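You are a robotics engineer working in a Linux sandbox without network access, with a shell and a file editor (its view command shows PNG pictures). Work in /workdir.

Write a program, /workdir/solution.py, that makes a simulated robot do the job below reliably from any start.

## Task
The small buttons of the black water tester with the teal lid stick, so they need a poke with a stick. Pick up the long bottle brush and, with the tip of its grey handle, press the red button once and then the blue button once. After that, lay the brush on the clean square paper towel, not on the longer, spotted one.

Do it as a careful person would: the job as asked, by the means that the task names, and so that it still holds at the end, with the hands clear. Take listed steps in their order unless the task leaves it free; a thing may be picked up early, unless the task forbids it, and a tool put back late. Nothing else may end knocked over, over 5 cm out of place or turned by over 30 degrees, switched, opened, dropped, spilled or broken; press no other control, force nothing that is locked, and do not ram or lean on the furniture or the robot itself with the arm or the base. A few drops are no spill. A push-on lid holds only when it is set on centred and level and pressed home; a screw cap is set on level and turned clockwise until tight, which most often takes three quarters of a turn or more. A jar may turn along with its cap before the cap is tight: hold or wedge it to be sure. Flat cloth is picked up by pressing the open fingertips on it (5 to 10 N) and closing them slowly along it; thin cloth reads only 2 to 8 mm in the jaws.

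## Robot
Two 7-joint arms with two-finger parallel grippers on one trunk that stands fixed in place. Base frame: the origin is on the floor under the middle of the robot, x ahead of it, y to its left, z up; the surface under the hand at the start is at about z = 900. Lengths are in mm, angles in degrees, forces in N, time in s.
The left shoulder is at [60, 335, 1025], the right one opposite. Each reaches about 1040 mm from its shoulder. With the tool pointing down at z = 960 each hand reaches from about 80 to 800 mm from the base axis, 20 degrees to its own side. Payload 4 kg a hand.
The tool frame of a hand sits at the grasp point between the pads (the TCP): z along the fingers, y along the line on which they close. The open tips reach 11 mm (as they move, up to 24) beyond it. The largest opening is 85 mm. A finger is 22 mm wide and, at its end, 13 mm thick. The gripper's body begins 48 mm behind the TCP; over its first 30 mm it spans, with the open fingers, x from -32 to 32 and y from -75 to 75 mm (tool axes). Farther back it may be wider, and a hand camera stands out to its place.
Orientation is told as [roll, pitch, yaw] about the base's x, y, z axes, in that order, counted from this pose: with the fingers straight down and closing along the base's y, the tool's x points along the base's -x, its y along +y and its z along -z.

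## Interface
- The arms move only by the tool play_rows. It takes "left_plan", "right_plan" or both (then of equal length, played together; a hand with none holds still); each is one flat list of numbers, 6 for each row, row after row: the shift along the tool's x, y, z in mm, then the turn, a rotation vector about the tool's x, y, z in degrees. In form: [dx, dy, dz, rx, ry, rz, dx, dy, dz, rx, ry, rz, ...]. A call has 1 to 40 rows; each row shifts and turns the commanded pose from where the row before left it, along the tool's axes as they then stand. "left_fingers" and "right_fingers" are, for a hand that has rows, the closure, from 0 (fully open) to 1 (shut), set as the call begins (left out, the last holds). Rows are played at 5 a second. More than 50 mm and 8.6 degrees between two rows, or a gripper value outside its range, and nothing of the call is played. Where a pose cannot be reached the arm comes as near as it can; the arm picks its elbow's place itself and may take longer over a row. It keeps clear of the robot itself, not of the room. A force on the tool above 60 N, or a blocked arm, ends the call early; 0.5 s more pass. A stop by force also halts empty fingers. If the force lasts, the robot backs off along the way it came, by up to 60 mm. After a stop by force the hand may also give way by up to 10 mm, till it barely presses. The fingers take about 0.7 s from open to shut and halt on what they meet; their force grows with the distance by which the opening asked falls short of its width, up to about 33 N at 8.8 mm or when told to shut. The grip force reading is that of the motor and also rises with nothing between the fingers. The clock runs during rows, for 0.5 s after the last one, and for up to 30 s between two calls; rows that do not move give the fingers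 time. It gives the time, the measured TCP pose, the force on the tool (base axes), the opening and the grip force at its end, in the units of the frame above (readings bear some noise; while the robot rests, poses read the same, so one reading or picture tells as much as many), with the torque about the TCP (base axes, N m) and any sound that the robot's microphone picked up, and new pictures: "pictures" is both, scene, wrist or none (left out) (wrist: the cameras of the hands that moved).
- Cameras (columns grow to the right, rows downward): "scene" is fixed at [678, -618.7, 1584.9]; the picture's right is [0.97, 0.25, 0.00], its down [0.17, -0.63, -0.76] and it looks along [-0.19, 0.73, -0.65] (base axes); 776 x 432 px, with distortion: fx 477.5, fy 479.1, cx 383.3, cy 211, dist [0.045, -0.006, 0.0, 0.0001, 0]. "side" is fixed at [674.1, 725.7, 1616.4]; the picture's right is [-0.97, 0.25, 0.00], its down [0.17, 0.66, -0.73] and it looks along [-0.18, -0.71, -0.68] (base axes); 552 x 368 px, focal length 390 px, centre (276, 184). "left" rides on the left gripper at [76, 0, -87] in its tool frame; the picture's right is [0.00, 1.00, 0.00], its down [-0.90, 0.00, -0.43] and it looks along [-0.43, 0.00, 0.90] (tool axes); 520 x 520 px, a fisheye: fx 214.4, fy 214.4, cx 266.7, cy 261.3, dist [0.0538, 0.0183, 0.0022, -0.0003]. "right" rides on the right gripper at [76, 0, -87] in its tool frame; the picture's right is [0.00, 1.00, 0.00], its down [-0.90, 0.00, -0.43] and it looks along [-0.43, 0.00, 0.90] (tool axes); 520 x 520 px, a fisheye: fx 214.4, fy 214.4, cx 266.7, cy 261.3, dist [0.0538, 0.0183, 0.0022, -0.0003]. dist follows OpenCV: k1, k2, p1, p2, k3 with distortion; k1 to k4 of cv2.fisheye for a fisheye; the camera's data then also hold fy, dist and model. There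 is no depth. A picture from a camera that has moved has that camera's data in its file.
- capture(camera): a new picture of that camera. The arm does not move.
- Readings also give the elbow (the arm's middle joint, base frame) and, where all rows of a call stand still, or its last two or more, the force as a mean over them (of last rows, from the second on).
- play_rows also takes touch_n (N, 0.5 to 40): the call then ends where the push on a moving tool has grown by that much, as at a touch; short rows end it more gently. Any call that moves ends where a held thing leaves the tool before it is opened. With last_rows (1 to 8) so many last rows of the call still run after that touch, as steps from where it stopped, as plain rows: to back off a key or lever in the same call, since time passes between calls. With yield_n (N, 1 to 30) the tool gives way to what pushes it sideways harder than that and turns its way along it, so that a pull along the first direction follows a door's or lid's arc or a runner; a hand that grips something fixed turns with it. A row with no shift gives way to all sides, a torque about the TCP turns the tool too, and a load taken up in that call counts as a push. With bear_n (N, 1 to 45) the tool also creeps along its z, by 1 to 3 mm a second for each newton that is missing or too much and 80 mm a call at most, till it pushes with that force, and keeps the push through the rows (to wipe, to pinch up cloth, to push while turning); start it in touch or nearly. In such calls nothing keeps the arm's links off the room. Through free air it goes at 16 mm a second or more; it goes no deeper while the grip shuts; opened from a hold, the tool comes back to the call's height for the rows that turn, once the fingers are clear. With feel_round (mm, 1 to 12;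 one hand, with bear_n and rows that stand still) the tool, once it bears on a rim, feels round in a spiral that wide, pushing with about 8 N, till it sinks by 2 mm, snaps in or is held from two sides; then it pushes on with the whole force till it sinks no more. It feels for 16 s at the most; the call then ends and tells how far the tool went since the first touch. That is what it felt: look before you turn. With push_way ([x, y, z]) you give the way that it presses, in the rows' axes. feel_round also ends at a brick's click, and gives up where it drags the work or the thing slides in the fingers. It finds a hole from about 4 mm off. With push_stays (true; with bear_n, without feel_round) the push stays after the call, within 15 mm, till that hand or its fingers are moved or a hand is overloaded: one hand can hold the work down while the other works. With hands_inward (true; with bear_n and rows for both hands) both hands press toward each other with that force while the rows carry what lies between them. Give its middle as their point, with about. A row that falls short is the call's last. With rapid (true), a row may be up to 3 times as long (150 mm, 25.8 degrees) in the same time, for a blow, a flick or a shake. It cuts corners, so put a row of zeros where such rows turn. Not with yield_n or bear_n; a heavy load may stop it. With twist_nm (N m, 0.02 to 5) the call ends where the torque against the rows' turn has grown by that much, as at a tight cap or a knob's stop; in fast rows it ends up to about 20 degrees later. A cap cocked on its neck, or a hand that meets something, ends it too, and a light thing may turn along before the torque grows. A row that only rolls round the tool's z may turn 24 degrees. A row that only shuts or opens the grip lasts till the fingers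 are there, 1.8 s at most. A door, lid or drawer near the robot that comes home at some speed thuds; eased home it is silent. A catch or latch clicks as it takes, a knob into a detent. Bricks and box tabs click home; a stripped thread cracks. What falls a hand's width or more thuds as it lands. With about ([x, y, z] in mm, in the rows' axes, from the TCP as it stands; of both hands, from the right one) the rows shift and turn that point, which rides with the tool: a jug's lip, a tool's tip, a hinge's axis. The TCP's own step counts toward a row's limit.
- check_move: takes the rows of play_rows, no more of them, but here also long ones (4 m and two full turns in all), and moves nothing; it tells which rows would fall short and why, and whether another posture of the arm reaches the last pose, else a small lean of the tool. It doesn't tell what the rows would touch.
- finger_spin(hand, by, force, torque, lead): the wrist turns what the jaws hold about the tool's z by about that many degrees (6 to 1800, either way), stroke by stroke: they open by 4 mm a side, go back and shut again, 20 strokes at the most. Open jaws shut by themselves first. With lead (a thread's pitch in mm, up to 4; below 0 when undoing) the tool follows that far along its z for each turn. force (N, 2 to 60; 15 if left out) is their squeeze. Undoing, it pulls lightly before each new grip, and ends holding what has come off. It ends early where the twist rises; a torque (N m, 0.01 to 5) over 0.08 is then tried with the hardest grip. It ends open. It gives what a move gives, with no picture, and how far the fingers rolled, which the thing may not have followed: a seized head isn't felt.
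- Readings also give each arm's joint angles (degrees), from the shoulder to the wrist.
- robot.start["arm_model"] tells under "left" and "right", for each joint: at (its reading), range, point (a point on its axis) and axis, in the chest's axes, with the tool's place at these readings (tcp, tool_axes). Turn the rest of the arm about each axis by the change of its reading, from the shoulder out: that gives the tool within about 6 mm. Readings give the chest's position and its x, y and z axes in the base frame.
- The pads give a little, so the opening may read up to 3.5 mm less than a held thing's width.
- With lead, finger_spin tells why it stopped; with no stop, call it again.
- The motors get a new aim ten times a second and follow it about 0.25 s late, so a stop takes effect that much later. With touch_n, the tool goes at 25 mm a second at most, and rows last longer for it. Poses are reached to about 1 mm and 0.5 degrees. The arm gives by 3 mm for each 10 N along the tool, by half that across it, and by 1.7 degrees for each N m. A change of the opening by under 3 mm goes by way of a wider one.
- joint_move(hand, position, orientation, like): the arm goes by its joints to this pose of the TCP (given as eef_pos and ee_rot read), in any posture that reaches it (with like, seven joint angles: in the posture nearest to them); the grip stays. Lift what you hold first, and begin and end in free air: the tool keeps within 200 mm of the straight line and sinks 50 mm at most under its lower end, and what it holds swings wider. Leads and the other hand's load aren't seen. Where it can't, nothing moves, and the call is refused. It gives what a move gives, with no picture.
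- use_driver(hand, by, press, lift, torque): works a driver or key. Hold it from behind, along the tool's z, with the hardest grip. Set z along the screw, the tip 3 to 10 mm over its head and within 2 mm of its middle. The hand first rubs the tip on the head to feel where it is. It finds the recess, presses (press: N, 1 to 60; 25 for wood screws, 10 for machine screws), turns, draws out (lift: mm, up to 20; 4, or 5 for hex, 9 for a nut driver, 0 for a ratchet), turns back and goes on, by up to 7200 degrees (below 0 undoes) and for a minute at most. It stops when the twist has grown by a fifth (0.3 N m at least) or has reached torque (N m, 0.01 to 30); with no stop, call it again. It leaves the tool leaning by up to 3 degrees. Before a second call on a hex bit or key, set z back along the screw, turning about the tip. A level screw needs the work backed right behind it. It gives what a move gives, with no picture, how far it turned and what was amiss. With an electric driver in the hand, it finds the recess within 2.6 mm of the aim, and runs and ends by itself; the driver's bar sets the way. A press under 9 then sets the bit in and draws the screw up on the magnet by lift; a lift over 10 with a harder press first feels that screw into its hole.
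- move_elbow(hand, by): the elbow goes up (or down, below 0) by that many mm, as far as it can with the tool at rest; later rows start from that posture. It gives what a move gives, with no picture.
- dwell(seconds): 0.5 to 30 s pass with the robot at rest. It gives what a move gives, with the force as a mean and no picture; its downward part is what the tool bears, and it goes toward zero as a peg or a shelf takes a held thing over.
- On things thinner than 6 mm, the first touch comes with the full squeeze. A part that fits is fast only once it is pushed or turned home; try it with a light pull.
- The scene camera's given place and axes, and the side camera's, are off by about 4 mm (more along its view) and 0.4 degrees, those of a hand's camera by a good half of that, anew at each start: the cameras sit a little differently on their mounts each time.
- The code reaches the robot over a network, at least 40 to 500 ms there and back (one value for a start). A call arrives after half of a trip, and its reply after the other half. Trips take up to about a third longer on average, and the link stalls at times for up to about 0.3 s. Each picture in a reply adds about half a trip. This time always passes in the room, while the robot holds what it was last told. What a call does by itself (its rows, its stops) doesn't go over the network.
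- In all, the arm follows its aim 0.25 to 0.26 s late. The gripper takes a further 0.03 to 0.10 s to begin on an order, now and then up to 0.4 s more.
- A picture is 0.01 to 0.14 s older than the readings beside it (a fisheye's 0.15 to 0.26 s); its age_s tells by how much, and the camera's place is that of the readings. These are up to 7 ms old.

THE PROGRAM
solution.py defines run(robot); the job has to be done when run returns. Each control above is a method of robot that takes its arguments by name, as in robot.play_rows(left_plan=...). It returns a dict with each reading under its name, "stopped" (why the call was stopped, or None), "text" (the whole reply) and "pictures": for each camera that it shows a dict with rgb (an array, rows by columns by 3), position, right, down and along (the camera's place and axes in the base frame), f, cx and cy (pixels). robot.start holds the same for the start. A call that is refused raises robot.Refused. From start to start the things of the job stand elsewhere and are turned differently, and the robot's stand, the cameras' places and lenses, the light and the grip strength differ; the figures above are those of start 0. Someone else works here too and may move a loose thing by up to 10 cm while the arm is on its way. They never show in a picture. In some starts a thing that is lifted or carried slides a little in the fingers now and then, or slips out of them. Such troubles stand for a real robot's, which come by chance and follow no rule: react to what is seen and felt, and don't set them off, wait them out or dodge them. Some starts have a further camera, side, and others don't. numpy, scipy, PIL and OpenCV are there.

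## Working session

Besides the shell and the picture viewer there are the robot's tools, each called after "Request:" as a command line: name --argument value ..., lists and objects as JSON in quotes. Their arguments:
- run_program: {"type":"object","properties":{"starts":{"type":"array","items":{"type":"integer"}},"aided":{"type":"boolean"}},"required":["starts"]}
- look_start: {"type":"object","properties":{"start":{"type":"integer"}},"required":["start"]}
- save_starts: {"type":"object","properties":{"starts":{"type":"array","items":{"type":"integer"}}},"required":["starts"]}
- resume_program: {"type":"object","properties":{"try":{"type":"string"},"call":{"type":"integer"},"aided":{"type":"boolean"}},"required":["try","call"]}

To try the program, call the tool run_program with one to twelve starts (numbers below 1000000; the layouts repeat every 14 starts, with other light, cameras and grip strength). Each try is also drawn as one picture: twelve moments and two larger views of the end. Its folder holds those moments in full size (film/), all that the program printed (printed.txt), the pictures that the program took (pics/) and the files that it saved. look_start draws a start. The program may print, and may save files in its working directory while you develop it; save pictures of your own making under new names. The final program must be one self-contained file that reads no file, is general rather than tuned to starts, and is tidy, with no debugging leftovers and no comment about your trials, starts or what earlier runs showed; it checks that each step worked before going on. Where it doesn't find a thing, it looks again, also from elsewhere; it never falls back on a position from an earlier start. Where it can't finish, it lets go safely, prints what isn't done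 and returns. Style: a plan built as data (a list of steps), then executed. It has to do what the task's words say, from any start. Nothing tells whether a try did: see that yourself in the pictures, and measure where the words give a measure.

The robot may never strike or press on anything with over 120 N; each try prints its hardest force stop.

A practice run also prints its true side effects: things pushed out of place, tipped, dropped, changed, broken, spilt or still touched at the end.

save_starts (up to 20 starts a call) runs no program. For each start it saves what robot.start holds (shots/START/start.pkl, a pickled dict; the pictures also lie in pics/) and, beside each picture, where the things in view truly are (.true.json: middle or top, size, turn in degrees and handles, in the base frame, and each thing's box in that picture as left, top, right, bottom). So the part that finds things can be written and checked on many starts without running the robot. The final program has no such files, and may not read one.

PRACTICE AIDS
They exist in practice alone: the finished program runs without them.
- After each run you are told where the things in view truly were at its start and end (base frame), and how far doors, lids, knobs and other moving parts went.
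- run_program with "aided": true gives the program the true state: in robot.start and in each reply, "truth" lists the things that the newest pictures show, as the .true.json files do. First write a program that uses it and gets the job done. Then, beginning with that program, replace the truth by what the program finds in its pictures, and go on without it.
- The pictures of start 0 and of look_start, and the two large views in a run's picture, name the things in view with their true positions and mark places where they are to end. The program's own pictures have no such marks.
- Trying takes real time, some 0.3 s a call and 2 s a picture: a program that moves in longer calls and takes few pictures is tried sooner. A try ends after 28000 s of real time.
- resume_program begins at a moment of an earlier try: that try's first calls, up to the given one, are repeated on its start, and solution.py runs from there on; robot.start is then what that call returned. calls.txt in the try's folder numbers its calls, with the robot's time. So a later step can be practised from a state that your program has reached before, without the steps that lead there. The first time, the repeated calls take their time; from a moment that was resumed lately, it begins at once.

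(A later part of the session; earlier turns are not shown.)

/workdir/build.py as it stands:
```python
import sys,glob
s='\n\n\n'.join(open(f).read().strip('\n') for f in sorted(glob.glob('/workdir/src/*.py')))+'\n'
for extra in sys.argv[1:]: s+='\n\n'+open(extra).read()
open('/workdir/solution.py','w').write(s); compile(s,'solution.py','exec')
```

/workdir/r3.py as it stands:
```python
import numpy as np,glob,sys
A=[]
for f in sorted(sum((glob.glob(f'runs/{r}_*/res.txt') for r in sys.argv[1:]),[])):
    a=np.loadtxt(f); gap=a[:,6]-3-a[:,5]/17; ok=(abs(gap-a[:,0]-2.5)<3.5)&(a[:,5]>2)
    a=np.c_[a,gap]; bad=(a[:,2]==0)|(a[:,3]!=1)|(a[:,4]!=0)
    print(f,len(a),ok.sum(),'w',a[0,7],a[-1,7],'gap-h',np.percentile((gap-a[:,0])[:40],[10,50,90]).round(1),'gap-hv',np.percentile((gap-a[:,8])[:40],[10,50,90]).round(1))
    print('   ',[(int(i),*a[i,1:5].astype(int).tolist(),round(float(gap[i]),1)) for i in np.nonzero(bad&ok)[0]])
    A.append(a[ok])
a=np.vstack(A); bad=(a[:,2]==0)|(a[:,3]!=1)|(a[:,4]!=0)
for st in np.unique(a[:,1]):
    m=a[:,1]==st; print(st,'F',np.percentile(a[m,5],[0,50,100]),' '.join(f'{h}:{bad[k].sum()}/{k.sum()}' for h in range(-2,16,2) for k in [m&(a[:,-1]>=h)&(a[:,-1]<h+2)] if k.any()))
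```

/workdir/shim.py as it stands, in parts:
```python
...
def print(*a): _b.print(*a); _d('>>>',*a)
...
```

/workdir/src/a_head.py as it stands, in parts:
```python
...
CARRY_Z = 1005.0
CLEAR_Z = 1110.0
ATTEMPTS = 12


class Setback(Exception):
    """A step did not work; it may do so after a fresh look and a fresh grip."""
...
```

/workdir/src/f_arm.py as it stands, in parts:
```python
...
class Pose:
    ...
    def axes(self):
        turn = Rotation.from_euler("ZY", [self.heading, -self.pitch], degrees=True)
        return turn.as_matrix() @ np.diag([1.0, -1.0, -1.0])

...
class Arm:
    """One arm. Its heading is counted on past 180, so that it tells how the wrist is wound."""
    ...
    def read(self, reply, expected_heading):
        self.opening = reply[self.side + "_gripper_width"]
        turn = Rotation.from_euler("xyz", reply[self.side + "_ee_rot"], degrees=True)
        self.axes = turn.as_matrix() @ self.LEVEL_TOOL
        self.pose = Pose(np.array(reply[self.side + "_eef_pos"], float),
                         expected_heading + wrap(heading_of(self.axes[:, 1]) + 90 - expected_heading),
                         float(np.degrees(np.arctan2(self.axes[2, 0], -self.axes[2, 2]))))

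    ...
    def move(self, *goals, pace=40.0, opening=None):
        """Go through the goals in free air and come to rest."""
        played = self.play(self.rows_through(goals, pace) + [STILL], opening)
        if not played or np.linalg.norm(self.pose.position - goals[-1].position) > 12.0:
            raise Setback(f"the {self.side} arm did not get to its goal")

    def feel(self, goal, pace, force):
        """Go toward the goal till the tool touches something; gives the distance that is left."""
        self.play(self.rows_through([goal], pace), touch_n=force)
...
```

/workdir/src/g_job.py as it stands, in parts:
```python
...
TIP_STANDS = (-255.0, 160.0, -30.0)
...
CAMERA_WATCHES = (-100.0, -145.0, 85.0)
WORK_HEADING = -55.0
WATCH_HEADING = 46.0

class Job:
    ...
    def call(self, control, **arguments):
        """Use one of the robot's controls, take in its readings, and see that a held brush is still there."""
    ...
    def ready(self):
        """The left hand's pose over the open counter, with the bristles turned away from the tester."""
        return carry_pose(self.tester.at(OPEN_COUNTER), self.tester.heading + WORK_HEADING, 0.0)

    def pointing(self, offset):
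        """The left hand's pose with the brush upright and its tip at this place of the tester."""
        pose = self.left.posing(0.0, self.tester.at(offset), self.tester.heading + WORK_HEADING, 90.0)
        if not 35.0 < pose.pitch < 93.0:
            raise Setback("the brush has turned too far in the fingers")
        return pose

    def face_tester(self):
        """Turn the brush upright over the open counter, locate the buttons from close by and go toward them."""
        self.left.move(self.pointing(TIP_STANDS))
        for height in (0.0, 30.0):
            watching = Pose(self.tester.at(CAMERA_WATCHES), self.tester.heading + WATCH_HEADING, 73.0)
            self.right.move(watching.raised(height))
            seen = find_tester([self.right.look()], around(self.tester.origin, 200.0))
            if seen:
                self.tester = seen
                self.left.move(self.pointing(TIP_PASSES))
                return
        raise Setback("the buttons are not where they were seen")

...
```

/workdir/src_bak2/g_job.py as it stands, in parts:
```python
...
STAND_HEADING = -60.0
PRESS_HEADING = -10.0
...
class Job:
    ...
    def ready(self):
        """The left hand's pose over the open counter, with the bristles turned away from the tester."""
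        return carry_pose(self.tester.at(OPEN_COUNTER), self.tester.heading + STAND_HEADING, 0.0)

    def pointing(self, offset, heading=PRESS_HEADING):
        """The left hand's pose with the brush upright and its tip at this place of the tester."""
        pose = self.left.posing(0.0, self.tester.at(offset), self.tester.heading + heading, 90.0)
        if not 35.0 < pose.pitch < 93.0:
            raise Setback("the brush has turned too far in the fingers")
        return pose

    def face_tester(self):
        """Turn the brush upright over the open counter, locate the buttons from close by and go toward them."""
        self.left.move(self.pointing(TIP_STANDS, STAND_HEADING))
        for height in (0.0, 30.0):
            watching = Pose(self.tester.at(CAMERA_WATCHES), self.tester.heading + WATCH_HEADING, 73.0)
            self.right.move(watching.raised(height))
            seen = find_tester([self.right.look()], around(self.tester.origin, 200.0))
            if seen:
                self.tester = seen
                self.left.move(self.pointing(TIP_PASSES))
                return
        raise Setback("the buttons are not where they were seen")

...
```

```bash
cd /workdir; python r3.py 031; ls runs | cut -c1-3 | sort -u | tr '\n' ' '; for r in 025 026 027; do ls runs/${r}_*/res.txt 2>/dev/null | wc -l; done; python r3.py 027 | tail -30; head -20 runs/031_start116/res.txt; tail -5 runs/031_start116/res.txt
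```

```text
runs/031_start112/res.txt 70 68 w 24.6 24.1 gap-h [2.7 3.1 3.5] gap-hv [2.4 3.  4.7]
    [(6, 22, 0, 1, 0, 3.0)]
runs/031_start113/res.txt 96 94 w 24.0 17.1 gap-h [2.4 2.8 3.4] gap-hv [3.6 4.8 5.6]
    []
runs/031_start114/res.txt 67 67 w 24.0 14.5 gap-h [2.5 3.1 3.7] gap-hv [1.2 2.4 2.9]
    [(47, 28, 0, 1, 0, 1.1)]
runs/031_start116/res.txt 54 49 w 24.5 21.3 gap-h [2.5 3.1 3.9] gap-hv [2.5 3.  4.3]
    [(47, 28, 0, 2, 2, 0.2), (49, 28, 0, 4, 0, 5.4)]
runs/031_start120/res.txt 84 84 w 24.5 22.8 gap-h [2.4 3.  3.9] gap-hv [2.4 4.5 5. ]
    []
runs/031_start121/res.txt 150 145 w 24.5 20.5 gap-h [2.7 3.3 6.1] gap-hv [ 1.3  7.  12.6]
    [(41, 28, 1, 2, 0, 8.2), (42, 22, 1, 2, 0, 2.6), (43, 28, 1, 4, 0, 9.0), (44, 22, 1, 2, 0, 8.5), (45, 28, 1, 2, 0, 7.5), (46, 22, 1, 2, 0, 9.4), (47, 28, 0, 2, 0, 5.5), (48, 22, 1, 2, 0, 0.8), (49, 28, 1, 2, 0, -0.4), (50, 22, 0, 2, 0, 7.0), (51, 28, 0, 3, 0, 7.0), (52, 22, 1, 2, 0, 5.2), (53, 28, 1, 2, 0, 6.9), (54, 22, 1, 2, 0, 2.8), (55, 28, 1, 2, 0, 2.0), (56, 22, 0, 2, 0, 4.3), (57, 28, 1, 2, 0, 0.3), (58, 22, 0, 2, 0, 7.4), (59, 28, 1, 2, 0, 2.4), (60, 22, 1, 2, 0, 7.4), (61, 28, 1, 2, 0, 2.0), (62, 22, 1, 2, 0, 6.3), (63, 28, 1, 2, 0, 0.8), (64, 22, 1, 2, 0, 5.5), (65, 28, 1, 2, 0, 3.5), (66, 22, 1, 2, 0, 2.3), (67, 28, 1, 2, 0, 6.0), (68, 22, 1, 2, 0, 6.6), (69, 28, 0, 2, 0, 7.1), (70, 22, 1, 2, 0, 7.1), (71, 28, 1, 2, 0, 5.7), (72, 22, 1, 2, 0, 0.7), (73, 28, 1, 2, 0, 0.7), (74, 22, 1, 2, 0, 4.8), (75, 28, 1, 3, 0, -1.7), (77, 28, 1, 2, 0, 4.3), (78, 22, 1, 3, 0, 1.1), (79, 28, 1, 2, 0, 1.1), (80, 22, 1, 2, 0, 3.2), (81, 28, 1, 2, 0, 3.5), (83, 28, 1, 2, 0, 3.8), (84, 22, 1, 2, 0, 0.1), (85, 28, 1, 3, 0, -0.2), (87, 28, 1, 2, 0, 1.2), (89, 28, 1, 2, 0, 1.3), (90, 22, 1, 2, 0, 0.8), (91, 28, 1, 2, 0, 3.8), (92, 22, 1, 2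, 0, 0.7), (93, 28, 1, 2, 0, 2.2), (94, 22, 1, 2, 0, 0.8), (95, 28, 1, 2, 0, 4.2), (96, 22, 1, 2, 0, 2.1), (97, 28, 1, 2, 0, 3.0), (98, 22, 1, 2, 0, 3.1), (99, 28, 1, 2, 0, 1.4), (100, 22, 1, 2, 0, 2.9), (101, 28, 1, 2, 0, 1.5), (103, 28, 1, 2, 0, 5.1), (104, 22, 1, 2, 0, 3.2), (105, 28, 1, 2, 0, 1.5), (106, 22, 1, 3, 0, 0.2), (107, 28, 1, 2, 0, -1.4), (108, 22, 1, 2, 0, 0.8), (109, 28, 1, 2, 0, 1.3), (111, 28, 1, 2, 0, 1.6), (112, 22, 1, 2, 0, 0.9), (113, 28, 1, 2, 0, 1.1), (114, 22, 1, 2, 0, 2.2), (115, 28, 1, 2, 0, 4.7), (116, 22, 1, 2, 0, 1.2), (117, 28, 1, 2, 0, 1.0), (119, 28, 1, 2, 0, 0.1), (120, 22, 1, 2, 0, -0.1), (121, 28, 1, 2, 0, 1.3), (122, 22, 0, 2, 0, 1.3), (123, 28, 1, 2, 0, 5.0), (125, 28, 1, 2, 0, 3.7), (126, 22, 1, 2, 0, 0.2), (127, 28, 1, 2, 0, 1.0), (128, 22, 0, 1, 0, 5.2), (129, 28, 1, 2, 0, 0.2), (131, 28, 1, 2, 0, 2.0), (132, 22, 1, 3, 0, -0.0), (133, 28, 1, 2, 0, 0.6), (134, 22, 1, 2, 0, 1.6), (135, 28, 1, 2, 0, -1.5), (136, 22, 1, 2, 0, 1.4), (137, 28, 1, 2, 0, 5.7), (138, 22, 0, 2, 0, 0.8), (139, 28, 1, 2, 0, -0.6), (140, 22, 1, 1, 1, 3.6), (141, 28, 1, 2, 0, 1.8), (142, 22, 1, 2, 0, 0.1), (143, 28, 1, 2, 0, 1.5), (144, 22, 1, 2, 0, 1.9), (145, 28, 1, 3, 0, -0.2), (146, 22, 1, 2, 0, 0.0), (147, 28, 1, 2, 0, 1.2), (148, 22, 1, 2, 0, 0.4), (149, 28, 1, 2, 0, 5.8)]
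22.0 F [ 5.7 14.5 26.2] -2:2/4 0:20/38 2:11/63 4:5/64 6:6/52 8:2/33 10:0/2
28.0 F [ 2.5 20.6 41.1] -2:7/7 0:24/55 2:10/56 4:11/58 6:4/46 8:2/28 10:0/1
002 003 004 005 006 007 008 009 010 011 012 013 014 015 016 017 018 019 020 021 022 023 024 025 026 027 028 029 030 031 5
0
6
runs/027_start20/res.txt 180 67 w 24.3 17.7 gap-h [2.4 3.1 3.9] gap-hv [2.6 3.2 4.7]
    [(22, 25, 0, 1, 0, 2.0), (161, 32, 0, 3, 0, 2.1)]
runs/027_start21/res.txt 144 72 w 24.6 13.7 gap-h [2.6 3.4 4.2] gap-hv [3.7 5.1 5.7]
    [(36, 18, 0, 1, 0, 10.4), (66, 18, 1, 2, 1, 3.4), (67, 25, 0, 4, 1, 5.4)]
runs/027_start23/res.txt 104 60 w 24.4 17.5 gap-h [2.3 3.  3.8] gap-hv [2.7 3.7 4.4]
    [(25, 25, 0, 1, 0, 1.7)]
runs/027_start27/res.txt 70 66 w 23.8 23.8 gap-h [1.9 2.8 3.8] gap-hv [1.9 3.1 3.4]
    [(1, 25, 0, 1, 0, 3.7), (20, 32, 0, 1, 0, 1.7), (33, 18, 0, 1, 0, 2.0)]
runs/027_start30/res.txt 180 63 w 24.2 17.3 gap-h [1.7 3.  3.8] gap-hv [2.5 3.8 5.5]
    []
runs/027_start31/res.txt 180 73 w 23.7 21.0 gap-h [2.3 2.9 3.6] gap-hv [2.3 3.5 4.5]
    [(68, 32, 1, 2, 0, 9.5), (177, 18, 0, 4, 2, 6.5)]
18.0 F [ 2.3  7.8 14.3] 0:0/9 2:2/29 4:0/25 6:1/39 8:0/25 10:1/7 12:0/1
25.0 F [ 6.5 15.  21.6] -2:0/3 0:2/20 2:1/33 4:1/31 6:0/28 8:0/16 10:0/2
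32.0 F [ 2.2 21.4 26.9] 0:1/15 2:1/28 4:0/29 6:0/31 8:1/28 10:0/2
-2.5 22.0 1.0 1.0 0.0 21.1 4.2 24.5 -2.2
-0.4 28.0 1.0 1.0 0.0 23.7 7.8 24.5 0.9
-2.2 22.0 1.0 1.0 0.0 18.1 4.5 24.5 -2.3
0.6 28.0 1.0 1.0 0.0 22.7 8.1 24.5 1.1
5.6 22.0 1.0 1.0 0.0 10.1 12.7 24.5 6.0
2.0 28.0 1.0 1.0 0.0 22.8 9.3 24.5 2.1
1.5 22.0 1.0 1.0 0.0 13.8 9.8 24.5 3.4
1.0 28.0 1.0 1.0 0.0 22.3 8.6 24.5 1.8
1.4 22.0 1.0 1.0 0.0 14.8 8.9 24.5 2.2
1.2 28.0 1.0 1.0 0.0 23.6 8.7 24.5 1.1
3.9 22.0 1.0 1.0 0.0 10.7 11.4 24.5 3.5
-0.8 28.0 1.0 1.0 0.0 22.6 8.6 24.5 -2.3
2.5 22.0 1.0 1.0 0.0 13.6 9.9 24.5 3.6
0.7 28.0 1.0 1.0 0.0 23.3 8.1 24.5 1.0
-1.1 22.0 1.0 1.0 0.0 18.6 6.5 24.5 -0.9
0.8 28.0 1.0 1.0 0.0 23.7 8.5 24.5 0.2
6.5 22.0 1.0 1.0 0.0 10.0 12.8 24.5 4.8
0.6 28.0 1.0 1.0 0.0 22.5 8.2 24.5 -0.3
-0.2 22.0 1.0 1.0 0.0 16.4 7.6 24.5 0.8
0.4 28.0 1.0 1.0 0.0 23.7 7.5 24.5 0.3
-0.4 28.0 0.0 4.0 0.0 2.5 8.5 22.4 -1.8
2.5 22.0 0.0 4.0 0.0 -4.0 3.0 21.7 -2.3
-2.7 28.0 0.0 4.0 0.0 -2.6 5.2 21.7 -8.7
3.2 22.0 1.0 4.0 3.0 7.3 -1.6 21.3 -4.2
-6.7 28.0 1.0 4.0 1.0 0.4 8.2 21.3 -7.4
```

```bash
cd /workdir; sed -n 36,50p runs/031_start121/res.txt; echo; sed -n 42,50p runs/031_start116/res.txt; echo; tail -4 runs/031_start112/res.txt; tail -5 runs/031_start116/calls.txt | cut -c1-300
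```

```text
1.7 28.0 1.0 1.0 0.0 22.0 8.9 21.2 -8.5
1.5 22.0 1.0 1.0 0.0 15.4 9.1 21.2 4.4
2.0 28.0 1.0 1.0 0.0 20.8 9.5 21.2 4.2
3.8 22.0 1.0 1.0 0.0 13.3 10.9 21.2 5.8
1.1 28.0 1.0 1.0 0.0 23.6 8.1 21.2 2.5
3.1 22.0 1.0 1.0 0.0 14.2 9.6 21.2 4.0
5.4 28.0 1.0 2.0 0.0 19.5 12.3 21.2 6.3
-0.9 22.0 1.0 2.0 0.0 19.0 6.7 21.2 -1.2
6.0 28.0 1.0 4.0 0.0 24.3 13.4 21.2 5.1
5.5 22.0 1.0 2.0 0.0 10.1 12.1 21.2 3.4
5.4 28.0 1.0 2.0 0.0 23.3 11.9 21.2 3.3
6.1 22.0 1.0 2.0 0.0 10.3 13.0 21.2 4.3
3.8 28.0 0.0 2.0 0.0 30.8 10.3 20.6 1.1
-0.4 22.0 1.0 2.0 0.0 26.2 5.3 20.6 1.6
-2.2 28.0 1.0 2.0 0.0 34.9 4.7 20.6 0.9

3.1 28.0 1.0 1.0 0.0 20.8 10.8 23.8 3.1
-2.3 22.0 1.0 1.0 0.0 12.1 4.7 23.8 -0.8
-2.0 28.0 1.0 1.0 0.0 20.7 5.3 23.8 -0.5
2.5 22.0 1.0 1.0 0.0 16.7 9.4 23.8 3.4
3.7 28.0 1.0 1.0 0.0 17.8 11.0 23.8 4.9
1.6 22.0 1.0 1.0 0.0 16.4 8.6 23.8 2.5
-0.2 28.0 0.0 2.0 2.0 3.3 3.4 23.8 0.3
-3.8 22.0 1.0 4.0 1.0 -13.6 5.9 22.7 -4.0
-0.4 28.0 0.0 4.0 0.0 2.5 8.5 22.4 -1.8

1.1 22.0 1.0 1.0 0.0 5.7 7.9 24.6 1.5
2.3 28.0 1.0 1.0 0.0 7.0 9.6 24.6 2.9
-0.4 22.0 0.0 4.0 1.0 -1.9 1.9 24.1 -0.3
2.8 28.0 0.0 2.0 0.0 -6.4 1.4 24.1 1.4
240 250.9 s play_rows
241 251.9 s play_rows
242 253.0 s play_rows
243 253.1 s capture
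244 254.9 s play_rows
```

View /workdir/runs/031_start121/film.png

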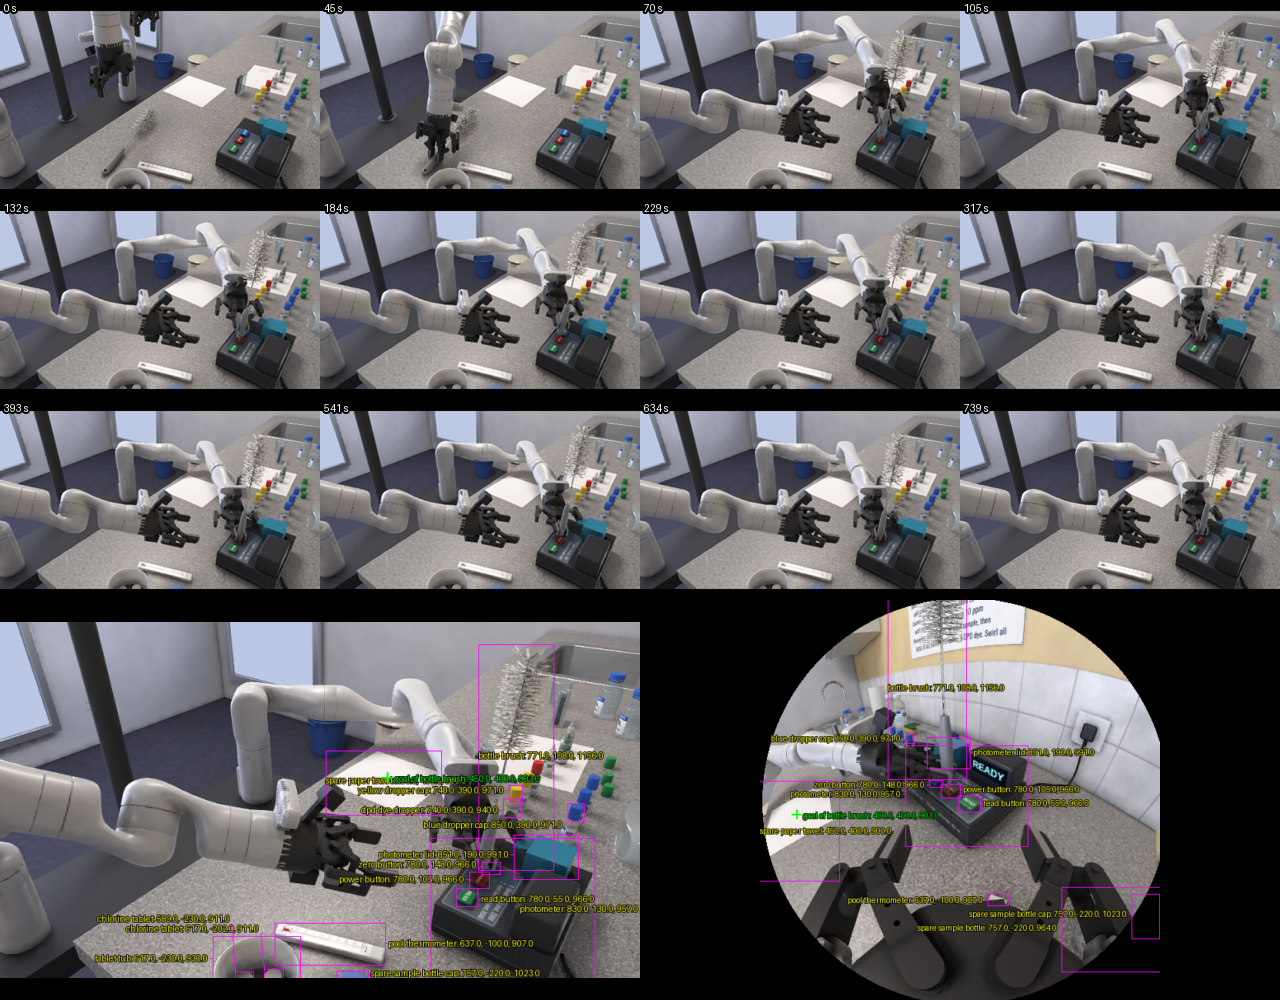

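```bash
cd /workdir; sed -n 208,226p runs/031_start116/calls.txt | tr '\n' ';'; cat > x5.py <<'E'
def run(robot):
    s=robot.start
    print({k:s[k] for k in s if k.startswith('left')})
    L=Arm.__new__(Arm); L.side='left'; L.read(s,-55.)
    print(L.pose)
    for i in range(4):
        u=np.r_[L.axes[2],0,0,0]
        r=robot.play_rows(left_plan=[0.]*18); L.read(r,-55.)
        print(r['left_eef_pos'],r['left_ee_rot'],r['left_force'],r['left_joint angles'],r['left_elbow'],r.get('heard'))
    robot.capture(camera='right')
E
python build.py x5.py
```

```text
208 223.1 s play_rows;209 224.3 s play_rows;210 225.4 s play_rows;211 225.4 s capture;212 226.5 s play_rows;213 227.7 s play_rows;214 228.8 s play_rows;215 228.9 s capture;216 229.9 s play_rows;217 230.9 s play_rows;218 232.0 s play_rows;219 232.1 s capture;220 233.8 s play_rows;221 234.9 s play_rows;222 236.1 s play_rows;223 236.1 s capture;224 237.2 s play_rows;225 238.5 s play_rows;226 239.6 s play_rows;
```

Request:
resume_program --try "031_start116" --call 221 --aided true

```text
start 116: the program ran to its end; ended at 239 s after 5 calls; force stops 0; side effects: bottle brush is still touched; picture: runs/032_start116/film.png
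truly, at the start (base frame, mm): bottle brush middle [485.0, -58.0, 932.0], turned 115.0 degrees; power button middle [780.0, 155.0, 966.0], slid to -0.0 (shut 0.0, open 3.0); zero button middle [780.0, 198.0, 966.0], slid to -0.0 (shut 0.0, open 3.0); spare paper towel middle [450.0, 450.0, 900.0]; chlorine tablet middle [697.0, -180.0, 911.0], turned -90.0 degrees; chlorine tablet middle [725.0, -152.0, 911.0], turned -90.0 degrees; tablet tub middle [725.0, -180.0, 930.0], turned -90.0 degrees; pool thermometer middle [745.0, -50.0, 907.0], turned -70.0 degrees; chlorine tablet middle [725.0, -208.0, 911.0], turned -90.0 degrees; chlorine tablet middle [753.0, -180.0, 911.0], turned -90.0 degrees; read button middle [780.0, 105.0, 966.0], slid to -0.0 (shut 0.0, open 3.0); top right test bench drawer middle [651.0, -63.0, 769.0], slid to 0.0 (shut 0.0, open 655.0); spare sample bottle cap middle [865.0, -170.0, 1023.0], turned -84.0 degrees
truly, at the end (base frame, mm): bottle brush middle [765.0, 158.0, 1131.0], turned -70.0 degrees; power button middle [780.0, 155.0, 964.0], slid to 2.5 (shut 0.0, open 3.0); zero button middle [780.0, 198.0, 966.0], slid to -0.0 (shut 0.0, open 3.0); spare paper towel middle [450.0, 450.0, 900.0]; read button middle [780.0, 105.0, 966.0], slid to -0.0 (shut 0.0, open 3.0); photometer middle [830.0, 180.0, 957.0], turned -90.0 degrees; photometer lid middle [851.0, 240.0, 991.0], turned to -0.0 degrees (shut 0.0, open 88.0); pool thermometer middle [745.0, -50.0, 907.0], turned -70.0 degrees; chlorine tablet middle [725.0, -152.0, 911.0], turned -90.0 degrees; tablet tub middle [725.0, -180.0, 930.0], turned -90.0 degrees; chlorine tablet middle [697.0, -180.0, 911.0], turned -90.0 degrees; chlorine tablet middle [753.0, -180.0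, 911.0], turned -90.0 degrees; spare sample bottle cap middle [865.0, -170.0, 1023.0], turned -84.0 degrees; chlorine tablet middle [725.0, -208.0, 911.0], turned -90.0 degrees; spare sample bottle middle [865.0, -170.0, 964.0], turned -84.0 degrees; yellow dropper cap middle [740.0, 440.0, 971.0], turned -85.0 degrees
truly, parts that move: power button slides from 0 (shut) to 3 (open) mm: -0 at the start, -0 to 3 on the way, 2.5 at the end; zero button slides from 0 (shut) to 3 (open) mm: -0 at the start, -0 to -0 on the way, -0 at the end; read button slides from 0 (shut) to 3 (open) mm: -0 at the start, -0 to -0 on the way, -0 at the end; top right test bench drawer slides from 0 (shut) to 655 (open) mm: 0 at the start, 0 to 0 on the way, 0 at the end; second right test bench drawer slides from 0 (shut) to 655 (open) mm: 0 at the start, 0 to 0 on the way, 0 at the end; photometer lid turns from 0 (shut) to 88 (open) degrees: -0 at the start, -0 to -0 on the way, -0 at the end
{'left_eef_pos': [770.3, 170.2, 1015.1], 'left_ee_rot': [-61.7, 85.8, 62.9], 'left_force': [0.1, 1.3, 0.6], 'left_mean force': [-1.13, 0.01, 4.96], 'left_wrist_torque': [-0.09, 0.01, -0.04], 'left_gripper_width': 23.2, 'left_gripper_force': 23.9, 'left_joint angles': [-42.7, 99.1, -101.2, 84.5, 48.0, 19.5, 54.9], 'left_elbow': [358.4, 620.3, 964.3], "left joints allow a turn about the tool's z of": [140.0, -320.0]}
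Pose(position=array([ 770.3,  170.2, 1015.1]), heading=-55.46436262455512, pitch=88.00606069454624)
[770.2, 170.4, 1015.4] [-62.2, 85.7, 62.4] [-0.4, 0.7, 1.7] [-42.7, 99.1, -101.3, 84.5, 48.0, 19.5, 55.0] [358.4, 620.3, 964.3] None
[770.2, 170.4, 1015.3] [-62.1, 85.7, 62.5] [-0.4, 0.8, 0.8] [-42.7, 99.1, -101.3, 84.5, 48.0, 19.6, 55.0] [358.4, 620.3, 964.3] None
[770.2, 170.4, 1015.3] [-62.1, 85.7, 62.5] [0.1, -0.1, 1.9] [-42.7, 99.1, -101.3, 84.5, 48.0, 19.6, 55.0] [358.4, 620.3, 964.3] None
[770.2, 170.4, 1015.3] [-62.1, 85.7, 62.5] [-0.9, 0.9, 1.0] [-42.7, 99.1, -101.3, 84.5, 48.0, 19.6, 55.0] [358.4, 620.3, 964.3] None
```

```bash
cd /workdir; python - <<'E'
import glob,re,os
tot=0;seen=set()
for f in sorted(glob.glob('runs/*/dev.txt')):
    T=open(f).read()
    if 'FORCED' in T: continue
    st=f.split('_start')[1].split('/')[0]
    tot+=1; t0=None; out=[]
    for l in T.splitlines():
        m=re.match(r'\[([\d.]+)\] (\S+) \S+ ([lr]) n=(\d+) p=\[([^]]*)\].* w=([\d.]+)',l)
        if not m: continue
        t,tag,h,n,p,w=float(m[1]),m[2],m[3],int(m[4]),m[5],float(m[6])
        if 'pick_up' in tag and t0 is None and 13<w<30: t0=t; hand=h
        elif t0 is not None and (h==hand and w<13 or 'left the tool' in l):
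            out.append((round(t-t0,1),tag.split('.')[-1],p.split()[-1])); t0=None
        elif t0 is not None and h==hand and w>35: t0=None
    seen.add(st)
    if out: print(f[5:-8],out)
print(tot,len(seen))
E
grep -n "def face_tester" -A14 src_bak1/g_job.py; grep -n "^[A-Z_]* =" src_bak1/g_job.py
```

```text
021_start4 [(8.7, 'take_brush', '1041'), (1.5, 'pick_up', '957'), (6.6, 'lay_on_towel', '1040'), (3.8, 'take_brush', '1022')]
023_start21 [(3.4, 'take_brush', '1040')]
026_start21 [(2.5, 'take_brush', '987')]
029_start115 [(45.9, 'lay_on_towel', '1006')]
029_start118 [(1.6, 'pick_up', '958')]
029_start119 [(1.4, 'pick_up', '959')]
029_start122 [(7.6, 'face_tester', '1012')]
029_start123 [(14.1, 'face_tester', '1052'), (1.4, 'pick_up', '958')]
66 38
114:    def face_tester(self):
115-        """Stand the brush upright before the tester, and locate the buttons from close by."""
116-        self.left.move(self.pointing(TIP_WAITS))
117-        for height in (0.0, 30.0):
118-            self.right.move(Pose(self.tester.at(CAMERA_WATCHES) + height * UP, self.tester.heading + WATCH_HEADING, 73.0))
119-            seen = find_tester([self.right.look()], around(self.tester.origin, 200.0))
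120-            if seen:
121-                self.tester = seen
122-                return
123-        raise Setback("the buttons are not where they were seen")
124-
125-    def aim(self, button, height):
126-        """Bring the tip to this height over a button; gives the right hand's view of it there."""
127-        place = np.add(BUTTONS[button], height * UP)
128-        for _ in range(4):
4:LOOKOUTS = [[Pose(np.array(position), heading, pitch) for position, heading, pitch in pair] for pair in (
9:LEFT_PARKED = Pose(np.array([330.0, 520.0, 1200.0]), -45.0, 45.0)
10:RIGHT_PARKED = Pose(np.array([330.0, -480.0, 1200.0]), 45.0, 45.0)
13:BUTTONS = {"red": (0.0, 0.0, 0.0), "blue": (0.0, RED_TO_BLUE, 0.0)}
14:OPEN_COUNTER = (-265.0, 15.0, -BUTTON_HEIGHT)
15:TIP_WAITS = (-140.0, 70.0, 50.0)
16:CAMERA_WATCHES = (-75.0, -160.0, 85.0)
17:PRESS_HEADING = -10.0
18:WATCH_HEADING = 58.0
207:GOALS = {"red": "press the red button",
211:PLAN = [
```

```bash
cd /workdir; grep -h "face_tester play_ r" runs/030_*/dev.txt | cut -c1-140; python - <<'E'
p='src/g_job.py'; s=open(p).read()
s=s.replace("WORK_HEADING = -55.0\nWATCH_HEADING = 46.0","STAND_HEADING = -55.0\nPRESS_HEADING = -42.0\nWATCH_HEADING = 48.0")
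s=s.replace("self.tester.heading + WORK_HEADING, 0.0)","self.tester.heading + STAND_HEADING, 0.0)")
s=s.replace("def pointing(self, offset):","def pointing(self, offset, heading=PRESS_HEADING):").replace("self.tester.heading + WORK_HEADING, 90.0)","self.tester.heading + heading, 90.0)")
s=s.replace("self.pointing(TIP_STANDS)","self.pointing(TIP_STANDS, STAND_HEADING)")
open(p,'w').write(s)
p='src/f_arm.py'; s=open(p).read()
s=s.replace('''        self.opening = reply[self.side + "_gripper_width"]
''','''        self.opening, self.elbow_z = reply[self.side + "_gripper_width"], reply[self.side + "_elbow"][2]
''')
s=s.replace('''        """Go through the goals in free air and come to rest."""
''','''        """Go through the goals in free air and come to rest, with the elbow well above the counter."""
''')
s=s.replace('''            raise Setback(f"the {self.side} arm did not get to its goal")
''','''            raise Setback(f"the {self.side} arm did not get to its goal")
        if self.elbow_z < LOWEST_ELBOW_Z:
            self.call("move_elbow", hand=self.side, by=LOWEST_ELBOW_Z + 80.0 - self.elbow_z)
''')
open(p,'w').write(s)
p='src/a_head.py'; s=open(p).read()
s=s.replace("CLEAR_Z = 1110.0\n","CLEAR_Z = 1110.0\nLOWEST_ELBOW_Z = 1050.0\n")
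open(p,'w').write(s)
E
echo "WORKING_TILTS=(5.0,)" > x6.py; python build.py shim.py x6.py
```

```text
[62.6] face_tester play_ r n=17 p=[ 734  -38 1053] F=[0.7, 0.0, -0.4] w=85.2 q=[149 -58 110  98   3  -7  54] e=[ 368 -502 1255]  
[66.3] face_tester play_ r n=17 p=[ 730  -41 1052] F=[0.0, -0.2, 0.1] w=85.0 q=[148 -57 111  99   8  -8  48] e=[ 367 -505 1256]  
[59.6] face_tester play_ r n=17 p=[ 784  -86 1054] F=[0.3, -0.4, 0.1] w=85.4 q=[146 -63 108  88  11   4  52] e=[ 378 -524 1218]  
[60.4] face_tester play_ r n=17 p=[ 683    9 1050] F=[-0.7, 0.2, 0.0] w=85.0 q=[154 -52 114 106   1 -18  48] e=[ 363 -461 1286]  
[50.2] face_tester play_ r n=18 p=[ 781  -39 1059] F=[0.0, -0.7, 0.1] w=85.0 q=[152 -61 111  87   5   0  54] e=[ 390 -492 1234]  
[60.0] face_tester play_ r n=16 p=[ 682  -42 1054] F=[0.7, -0.4, 0.4] w=85.3 q=[145 -54 109 108   2 -14  52] e=[ 342 -510 1276]  
```

Request:
run_program --starts '[116,121,124,125]' --aided true

```text
start 116: the program ran to its end; ended at 144 s after 72 calls; force stops 0; side effects: none; picture: runs/033_start116/film.png
truly, at the start (base frame, mm): bottle brush middle [485.0, -58.0, 932.0], turned 115.0 degrees; power button middle [780.0, 155.0, 966.0], slid to -0.0 (shut 0.0, open 3.0); zero button middle [780.0, 198.0, 966.0], slid to -0.0 (shut 0.0, open 3.0); spare paper towel middle [450.0, 450.0, 900.0]; chlorine tablet middle [697.0, -180.0, 911.0], turned -90.0 degrees; chlorine tablet middle [725.0, -152.0, 911.0], turned -90.0 degrees; tablet tub middle [725.0, -180.0, 930.0], turned -90.0 degrees; pool thermometer middle [745.0, -50.0, 907.0], turned -70.0 degrees; chlorine tablet middle [725.0, -208.0, 911.0], turned -90.0 degrees; chlorine tablet middle [753.0, -180.0, 911.0], turned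 -90.0 degrees; read button middle [780.0, 105.0, 966.0], slid to -0.0 (shut 0.0, open 3.0); top right test bench drawer middle [651.0, -63.0, 769.0], slid to 0.0 (shut 0.0, open 655.0); spare sample bottle cap middle [865.0, -170.0, 1023.0], turned -84.0 degrees
truly, at the end (base frame, mm): bottle brush middle [450.0, 451.0, 933.0], turned -47.0 degrees; power button middle [780.0, 155.0, 966.0], slid to -0.0 (shut 0.0, open 3.0); zero button middle [780.0, 198.0, 966.0], slid to -0.0 (shut 0.0, open 3.0); spare paper towel middle [450.0, 450.0, 900.0]; chlorine tablet middle [697.0, -180.0, 911.0], turned -90.0 degrees; tablet tub middle [725.0, -180.0, 930.0], turned -90.0 degrees; chlorine tablet middle [725.0, -208.0, 911.0], turned -90.0 degrees; chlorine tablet middle [725.0, -152.0, 911.0], turned -90.0 degrees
truly, parts that move: power button slides from 0 (shut) to 3 (open) mm: -0 at the start, -0 to 3 on the way, -0 at the end; zero button slides from 0 (shut) to 3 (open) mm: -0 at the start, -0 to 3 on the way, -0 at the end; read button slides from 0 (shut) to 3 (open) mm: -0 at the start, -0 to -0 on the way, -0 at the end; top right test bench drawer slides from 0 (shut) to 655 (open) mm: 0 at the start, 0 to 0 on the way, 0 at the end; photometer lid turns from 0 (shut) to 88 (open) degrees: -0 at the start, -0 to -0 on the way, -0 at the end; left test bench cupboard door turns from 0 (shut) to 94 (open) degrees: 0 at the start, 0 to 0 on the way, 0 at the end
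Done: both buttons are pressed and the brush lies on the clean towel.

start 121: the program ran to its end; ended at 216 s after 101 calls; force stops 0; side effects: none; picture: runs/033_start121/film.png
truly, at the start (base frame, mm): bottle brush middle [469.0, -58.0, 932.0], turned 102.0 degrees; power button middle [780.0, 105.0, 966.0], slid to -0.0 (shut 0.0, open 3.0); zero button middle [780.0, 148.0, 966.0], slid to -0.0 (shut 0.0, open 3.0); spare paper towel middle [450.0, 400.0, 900.0]; chlorine tablet middle [589.0, -230.0, 911.0], turned -90.0 degrees; pool thermometer middle [637.0, -100.0, 907.0], turned -70.0 degrees; chlorine tablet middle [617.0, -202.0, 911.0], turned -90.0 degrees; tablet tub middle [617.0, -230.0, 930.0], turned -90.0 degrees; chlorine tablet middle [617.0, -258.0, 911.0], turned -90.0 degrees; chlorine tablet middle [645.0, -230.0, 911.0], turned -90.0 degrees; spare sample bottle cap middle [757.0, -220.0, 1023.0], turned -84.0 degrees; spare sample bottle middle [757.0, -220.0, 964.0], turned -84.0 degrees; read button middle [780.0, 55.0, 966.0], slid to -0.0 (shut 0.0, open 3.0); top right test bench drawer middle [651.0, -113.0, 769.0], slid to 0.0 (shut 0.0, open 655.0)
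truly, at the end (base frame, mm): bottle brush middle [453.0, 398.0, 933.0], turned -47.0 degrees; power button middle [780.0, 105.0, 966.0], slid to -0.0 (shut 0.0, open 3.0); zero button middle [780.0, 148.0, 966.0], slid to -0.0 (shut 0.0, open 3.0); spare paper towel middle [450.0, 400.0, 900.0]; chlorine tablet middle [589.0, -230.0, 911.0], turned -90.0 degrees; tablet tub middle [617.0, -230.0, 930.0], turned -90.0 degrees; chlorine tablet middle [617.0, -202.0, 911.0], turned -90.0 degrees; chlorine tablet middle [617.0, -258.0, 911.0], turned -90.0 degrees; chlorine tablet middle [645.0, -230.0, 911.0], turned -90.0 degrees; pool thermometer middle [637.0, -100.0, 907.0], turned -70.0 degrees; spare sample bottle cap middle [757.0, -220.0, 1023.0], turned -84.0 degrees; spare sample bottle middle [757.0, -220.0, 964.0], turned -84.0 degrees
truly, parts that move: power button slides from 0 (shut) to 3 (open) mm: -0 at the start, -0 to 3 on the way, -0 at the end; zero button slides from 0 (shut) to 3 (open) mm: -0 at the start, -0 to 3 on the way, -0 at the end; read button slides from 0 (shut) to 3 (open) mm: -0 at the start, -0 to -0 on the way, -0 at the end; top right test bench drawer slides from 0 (shut) to 655 (open) mm: 0 at the start, 0 to 0 on the way, 0 at the end; second right test bench drawer slides from 0 (shut) to 655 (open) mm: 0 at the start, 0 to 0 on the way, 0 at the end; photometer lid turns from 0 (shut) to 88 (open) degrees: -0 at the start, -0 to -0 on the way, -0 at the end; left test bench cupboard door turns from 0 (shut) to 94 (open) degrees: 0 at the start, 0 to 0 on the way, 0 at the end
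Setback: the brush is not where it was seen.
Setback: the right arm did not get to its goal.
Done: both buttons are pressed and the brush lies on the clean towel.

start 124: the program ran to its end; ended at 106 s after 55 calls; force stops 0; side effects: none; picture: runs/033_start124/film.png
truly, at the start (base frame, mm): bottle brush middle [652.0, 56.0, 932.0], turned -7.0 degrees; power button middle [880.0, 55.0, 966.0], slid to -0.0 (shut 0.0, open 3.0); zero button middle [880.0, 98.0, 966.0], slid to -0.0 (shut 0.0, open 3.0); spare paper towel middle [550.0, 350.0, 900.0]; chlorine tablet middle [665.0, -280.0, 911.0], turned -90.0 degrees; pool thermometer middle [713.0, -150.0, 907.0], turned -70.0 degrees; chlorine tablet middle [693.0, -252.0, 911.0], turned -90.0 degrees; tablet tub middle [693.0, -280.0, 930.0], turned -90.0 degrees; chlorine tablet middle [693.0, -308.0, 911.0], turned -90.0 degrees; chlorine tablet middle [721.0, -280.0, 911.0], turned -90.0 degrees; spare sample bottle cap middle [833.0, -270.0, 1023.0], turned -84.0 degrees
truly, at the end (base frame, mm): bottle brush middle [552.0, 353.0, 933.0], turned -47.0 degrees; power button middle [880.0, 55.0, 966.0], slid to -0.0 (shut 0.0, open 3.0); zero button middle [880.0, 98.0, 966.0], slid to -0.0 (shut 0.0, open 3.0); spare paper towel middle [551.0, 350.0, 900.0]; chlorine tablet middle [665.0, -280.0, 911.0], turned -90.0 degrees; tablet tub middle [693.0, -280.0, 930.0], turned -90.0 degrees; chlorine tablet middle [693.0, -252.0, 911.0], turned -90.0 degrees; chlorine tablet middle [693.0, -308.0, 911.0], turned -90.0 degrees; pool thermometer middle [713.0, -150.0, 907.0], turned -70.0 degrees; chlorine tablet middle [721.0, -280.0, 911.0], turned -90.0 degrees
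truly, parts that move: power button slides from 0 (shut) to 3 (open) mm: -0 at the start, -0 to 3 on the way, -0 at the end; zero button slides from 0 (shut) to 3 (open) mm: -0 at the start, -0 to 3 on the way, -0 at the end; read button slides from 0 (shut) to 3 (open) mm: -0 at the start, -0 to -0 on the way, -0 at the end; photometer lid turns from 0 (shut) to 88 (open) degrees: -0 at the start, -0 to -0 on the way, -0 at the end; top right test bench drawer slides from 0 (shut) to 655 (open) mm: 0 at the start, 0 to 0 on the way, 0 at the end; left test bench cupboard door turns from 0 (shut) to 94 (open) degrees: 0 at the start, 0 to 0 on the way, 0 at the end
Done: both buttons are pressed and the brush lies on the clean towel.

start 125: the program ran to its end; ended at 175 s after 74 calls; force stops 0; side effects: none; picture: runs/033_start125/film.png
truly, at the start (base frame, mm): bottle brush middle [583.0, -4.0, 932.0], turned -168.0 degrees; power button middle [830.0, 105.0, 966.0], slid to -0.0 (shut 0.0, open 3.0); zero button middle [830.0, 148.0, 966.0], slid to -0.0 (shut 0.0, open 3.0); spare paper towel middle [500.0, 400.0, 900.0]
truly, at the end (base frame, mm): bottle brush middle [505.0, 404.0, 933.0], turned -46.0 degrees; power button middle [830.0, 105.0, 966.0], slid to -0.0 (shut 0.0, open 3.0); zero button middle [830.0, 148.0, 966.0], slid to -0.0 (shut 0.0, open 3.0); spare paper towel middle [500.0, 400.0, 900.0]; tablet tub middle [710.0, -268.0, 930.0], turned -90.0 degrees; chlorine tablet middle [710.0, -240.0, 911.0], turned -90.0 degrees; chlorine tablet middle [710.0, -296.0, 911.0], turned -90.0 degrees; pool thermometer middle [730.0, -138.0, 907.0], turned -70.0 degrees
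truly, parts that move: power button slides from 0 (shut) to 3 (open) mm: -0 at the start, -0 to 3 on the way, -0 at the end; zero button slides from 0 (shut) to 3 (open) mm: -0 at the start, -0 to 3 on the way, -0 at the end; read button slides from 0 (shut) to 3 (open) mm: -0 at the start, -0 to -0 on the way, -0 at the end; photometer lid turns from 0 (shut) to 88 (open) degrees: -0 at the start, -0 to -0 on the way, 0 at the end; left test bench cupboard door turns from 0 (shut) to 94 (open) degrees: 0 at the start, 0 to 0 on the way, 0 at the end
Done: both buttons are pressed and the brush lies on the clean towel.
```

```bash
cd /workdir; for s in 116 121 124 125; do echo $s; grep -h "face_tester .* l n\|lay_on_towel .* l n\| press play_ l.*click\|move_" runs/033_start$s/dev.txt | sed 's/play_ l//; s/F=\[[^]]*\]//' | cut -c1-130; done; grep -B14 -A3 "did not get" runs/033_start121/dev.txt | cut -c1-190
```

```text
116
[84.7] face_tester  n=12 p=[ 514  325 1011]  w=24.4 q=[-85  70 -76 120 -34  27 119] e=[  80  721 1175]  
[91.5] face_tester  n=6 p=[ 661  224 1078]  w=24.4 q=[-60  73 -92 114 -42 -11 114] e=[ 251  682 1155]  
[99.9] press  n=3 p=[ 768  163 1030]  w=24.4 q=[-43  84 -89  97 -36 -13 120] e=[ 357  625 1075] click 
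[107.1] press  n=3 p=[ 769  208 1029]  w=24.4 q=[-48  82 -86  95 -36  -4 118] e=[ 335  648 1087] click 
[110.9] lay_on_towel  n=9 p=[ 518  331 1007]  w=24.4 q=[-84  72 -74 118 -33  29 121] e=[  89  726 1163]  
[113.9] lay_on_towel  n=12 p=[ 382  522 1003]  w=24.4 q=[-66  17 -44 100  12  68  66] e=[ 100  437 1429]  
121
[148.6] face_tester  n=12 p=[ 517  275 1011]  w=24.2 q=[-80  90 -96 125  52  17  35] e=[ 120  746 1034]  
[152.3] face_tester move_ l n=0 p=[ 516  275 1011]  w=24.2 q=[-81  77 -84 125 -16  12 102] e=[ 119  734 1123]  
[158.7] face_tester  n=6 p=[ 662  177 1075]  w=24.2 q=[-53  72 -90 116 -26 -19  96] e=[ 289  657 1162]  
[168.3] press  n=3 p=[ 769  115 1030]  w=24.2 q=[-37  81 -86  97 -22 -18 102] e=[ 383  590 1096] click 
[178.9] press  n=3 p=[ 769  158 1025]  w=24.2 q=[-42  83 -86  97 -18 -12 100] e=[ 358  620 1086] click 
[183.4] lay_on_towel  n=9 p=[ 516  276 1006]  w=24.2 q=[-81  79 -84 125 -16  11 103] e=[ 115  738 1110]  
[186.5] lay_on_towel  n=12 p=[ 388  477 1005]  w=24.2 q=[-67  17 -54 102  14  68  57] e=[  96  438 1429]  
124
[48.8] face_tester  n=12 p=[ 614  223 1007]  w=24.3 q=[-64  80 -84 113  -6   7  91] e=[ 235  708 1101]  
[55.3] face_tester  n=6 p=[ 761  126 1075]  w=24.3 q=[-39  69 -81  97 -13 -12  81] e=[ 357  583 1178]  
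[62.7] press  n=3 p=[ 870   66 1032]  w=24.3 q=[-23  78 -77  73  -7  -5  82] e=[ 430  502 1114] click 
[72.8] press  n=3 p=[ 871  109 1031]  w=24.3 q=[-28  80 -80  74  -4  -2  82] e=[ 422  534 1102] click 
[76.8] lay_on_towel  n=9 p=[ 616  232 1008]  w=24.3 q=[-65  83 -86 112   5   9  81] e=[ 226  712 1082]  
[79.8] lay_on_towel  n=12 p=[ 486  422 1006]  w=24.3 q=[-43  26 -46  89  19  73  43] e=[ 188  458 1403]  
125
[107.0] face_tester  n=12 p=[ 569  268 1015]  w=24.0 q=[-73  74 -81 118 -32  14 115] e=[ 167  719 1148]  
[114.2] face_tester  n=6 p=[ 711  175 1081]  w=24.0 q=[-49  73 -90 106 -39 -14 111] e=[ 310  642 1157]  
[124.4] press  n=3 p=[ 819  114 1033]  w=24.0 q=[-34  81 -85  86 -30  -9 111] e=[ 400  567 1094] click 
[133.9] press  n=3 p=[ 821  157 1033]  w=24.0 q=[-38  81 -83  86 -28  -4 109] e=[ 380  592 1098] click 
[138.9] lay_on_towel  n=9 p=[ 569  281 1007]  w=23.4 q=[-74  77 -80 115 -25  18 111] e=[ 156  727 1126]  
[142.4] lay_on_towel  n=12 p=[ 436  463 1004]  w=23.4 q=[-51  20 -42  96  14  69  54] e=[ 138  440 1420]  
    #13 find_towel score 0.90 at [452.4 402.9 900. ] hd -3.0 ERR [2.4 2.9 0. ] (0.3s)
    #13 spot_brush score 2.16 tip [ 458.7 -288.4  908.7] hd 100 ERR [-2.9 10.8  0.3] 2.0 (1.6s)
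[67.7] take_brush play_ r n=9 p=[ 329 -481 1200] F=[0.6, -0.3, 0.4] w=85.3 q=[ 53 -47  60  94   5  82  53] e=[-119 -578 1315]  
[70.5] take_brush.fetch_brush play_ l n=10 p=[ 331  519 1199] F=[0.3, 0.1, 0.4] w=85.1 q=[ 61 -55  57  89  16  88  46] e=[ -97  634 1267]  
    check every row is in reach
[74.3] take_brush.fetch_brush.pick_up play_ r n=12 p=[ 441 -184 1052] F=[-0.4, 0.3, 0.3] w=85.3 q=[164 -34 103  88  43  97  38] e=[ 286 -380 1376]  
    #14 fit_lying score 0.78 tip [ 457.7 -300.7  908.7] hd 97 shift [ -1.  -12.3   0. ] 3.5 ERR [-4.  -1.5  0.3] 1.5 (0.2s)
[76.7] take_brush.fetch_brush.pick_up play_ r n=5 p=[ 447 -214  980] F=[0.0, 0.4, 0.9] w=63.1 q=[161 -38 106  98  47  88  32] e=[ 308 -402 1358]  
    #15 fit_lying score 0.81 tip [ 459.9 -301.5  908.7] hd 98 shift [ 2.3 -0.7  0. ] 1.0 ERR [-1.7 -2.2  0.3] 0.5 (0.3s)
[80.3] take_brush.fetch_brush.pick_up play_ r n=4 p=[ 451 -231  928] F=[-0.4, -0.8, 0.3] w=63.1 q=[160 -42 109 104  52  81  30] e=[ 324 -413 1343]  
    #16 fit_lying score 0.79 tip [ 460.5 -305.4  908.7] hd 98 shift [ 0.5 -4.   0. ] 0.0 ERR [-1.2 -6.2  0.3] 0.5 (0.3s)
[83.3] take_brush.fetch_brush.pick_up play_ r n=5 p=[ 451 -231  928] F=[0.6, -0.3, 0.3] w=24.5 q=[160 -42 109 104  52  81  30] e=[ 324 -413 1343]  
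[84.9] take_brush.fetch_brush.pick_up play_ r n=4 p=[ 450 -230  959] F=[-0.3, -0.1, -1.1] w=24.5 q=[158 -39 106 101  49  84  32] e=[ 310 -414 1356]  
[87.1] take_brush.fetch_brush play_ r n=11 p=[ 472 -121  997] F=[-0.4, -1.0, -0.8] w=24.5 q=[175 -53  93  83  59 106  23] e=[ 392 -348 1281]  
>>> Setback: the right arm did not get to its goal.
[88.3] let_go play_ l n=2 p=[ 331  520 1199] F=[0.0, 0.1, 0.7] w=85.1 q=[ 61 -55  57  89  16  88  46] e=[-100  633 1270]  
[89.6] let_go.set_down play_ r n=3 p=[ 473 -122  963] F=[0.3, 0.2, -0.6] w=24.5 q=[175 -55  96  86  60 102  21] e=[ 402 -346 1270]  
[93.7] let_go.set_down play_ r n=16 p=[ 474 -122  928] F=[0.6, -1.5, 1.0] w=24.5 q=[175 -58  98  90  62  99  19] e=[ 412 -349 1256]  stopped in row 16 (right hand): the force on the tool cha
```

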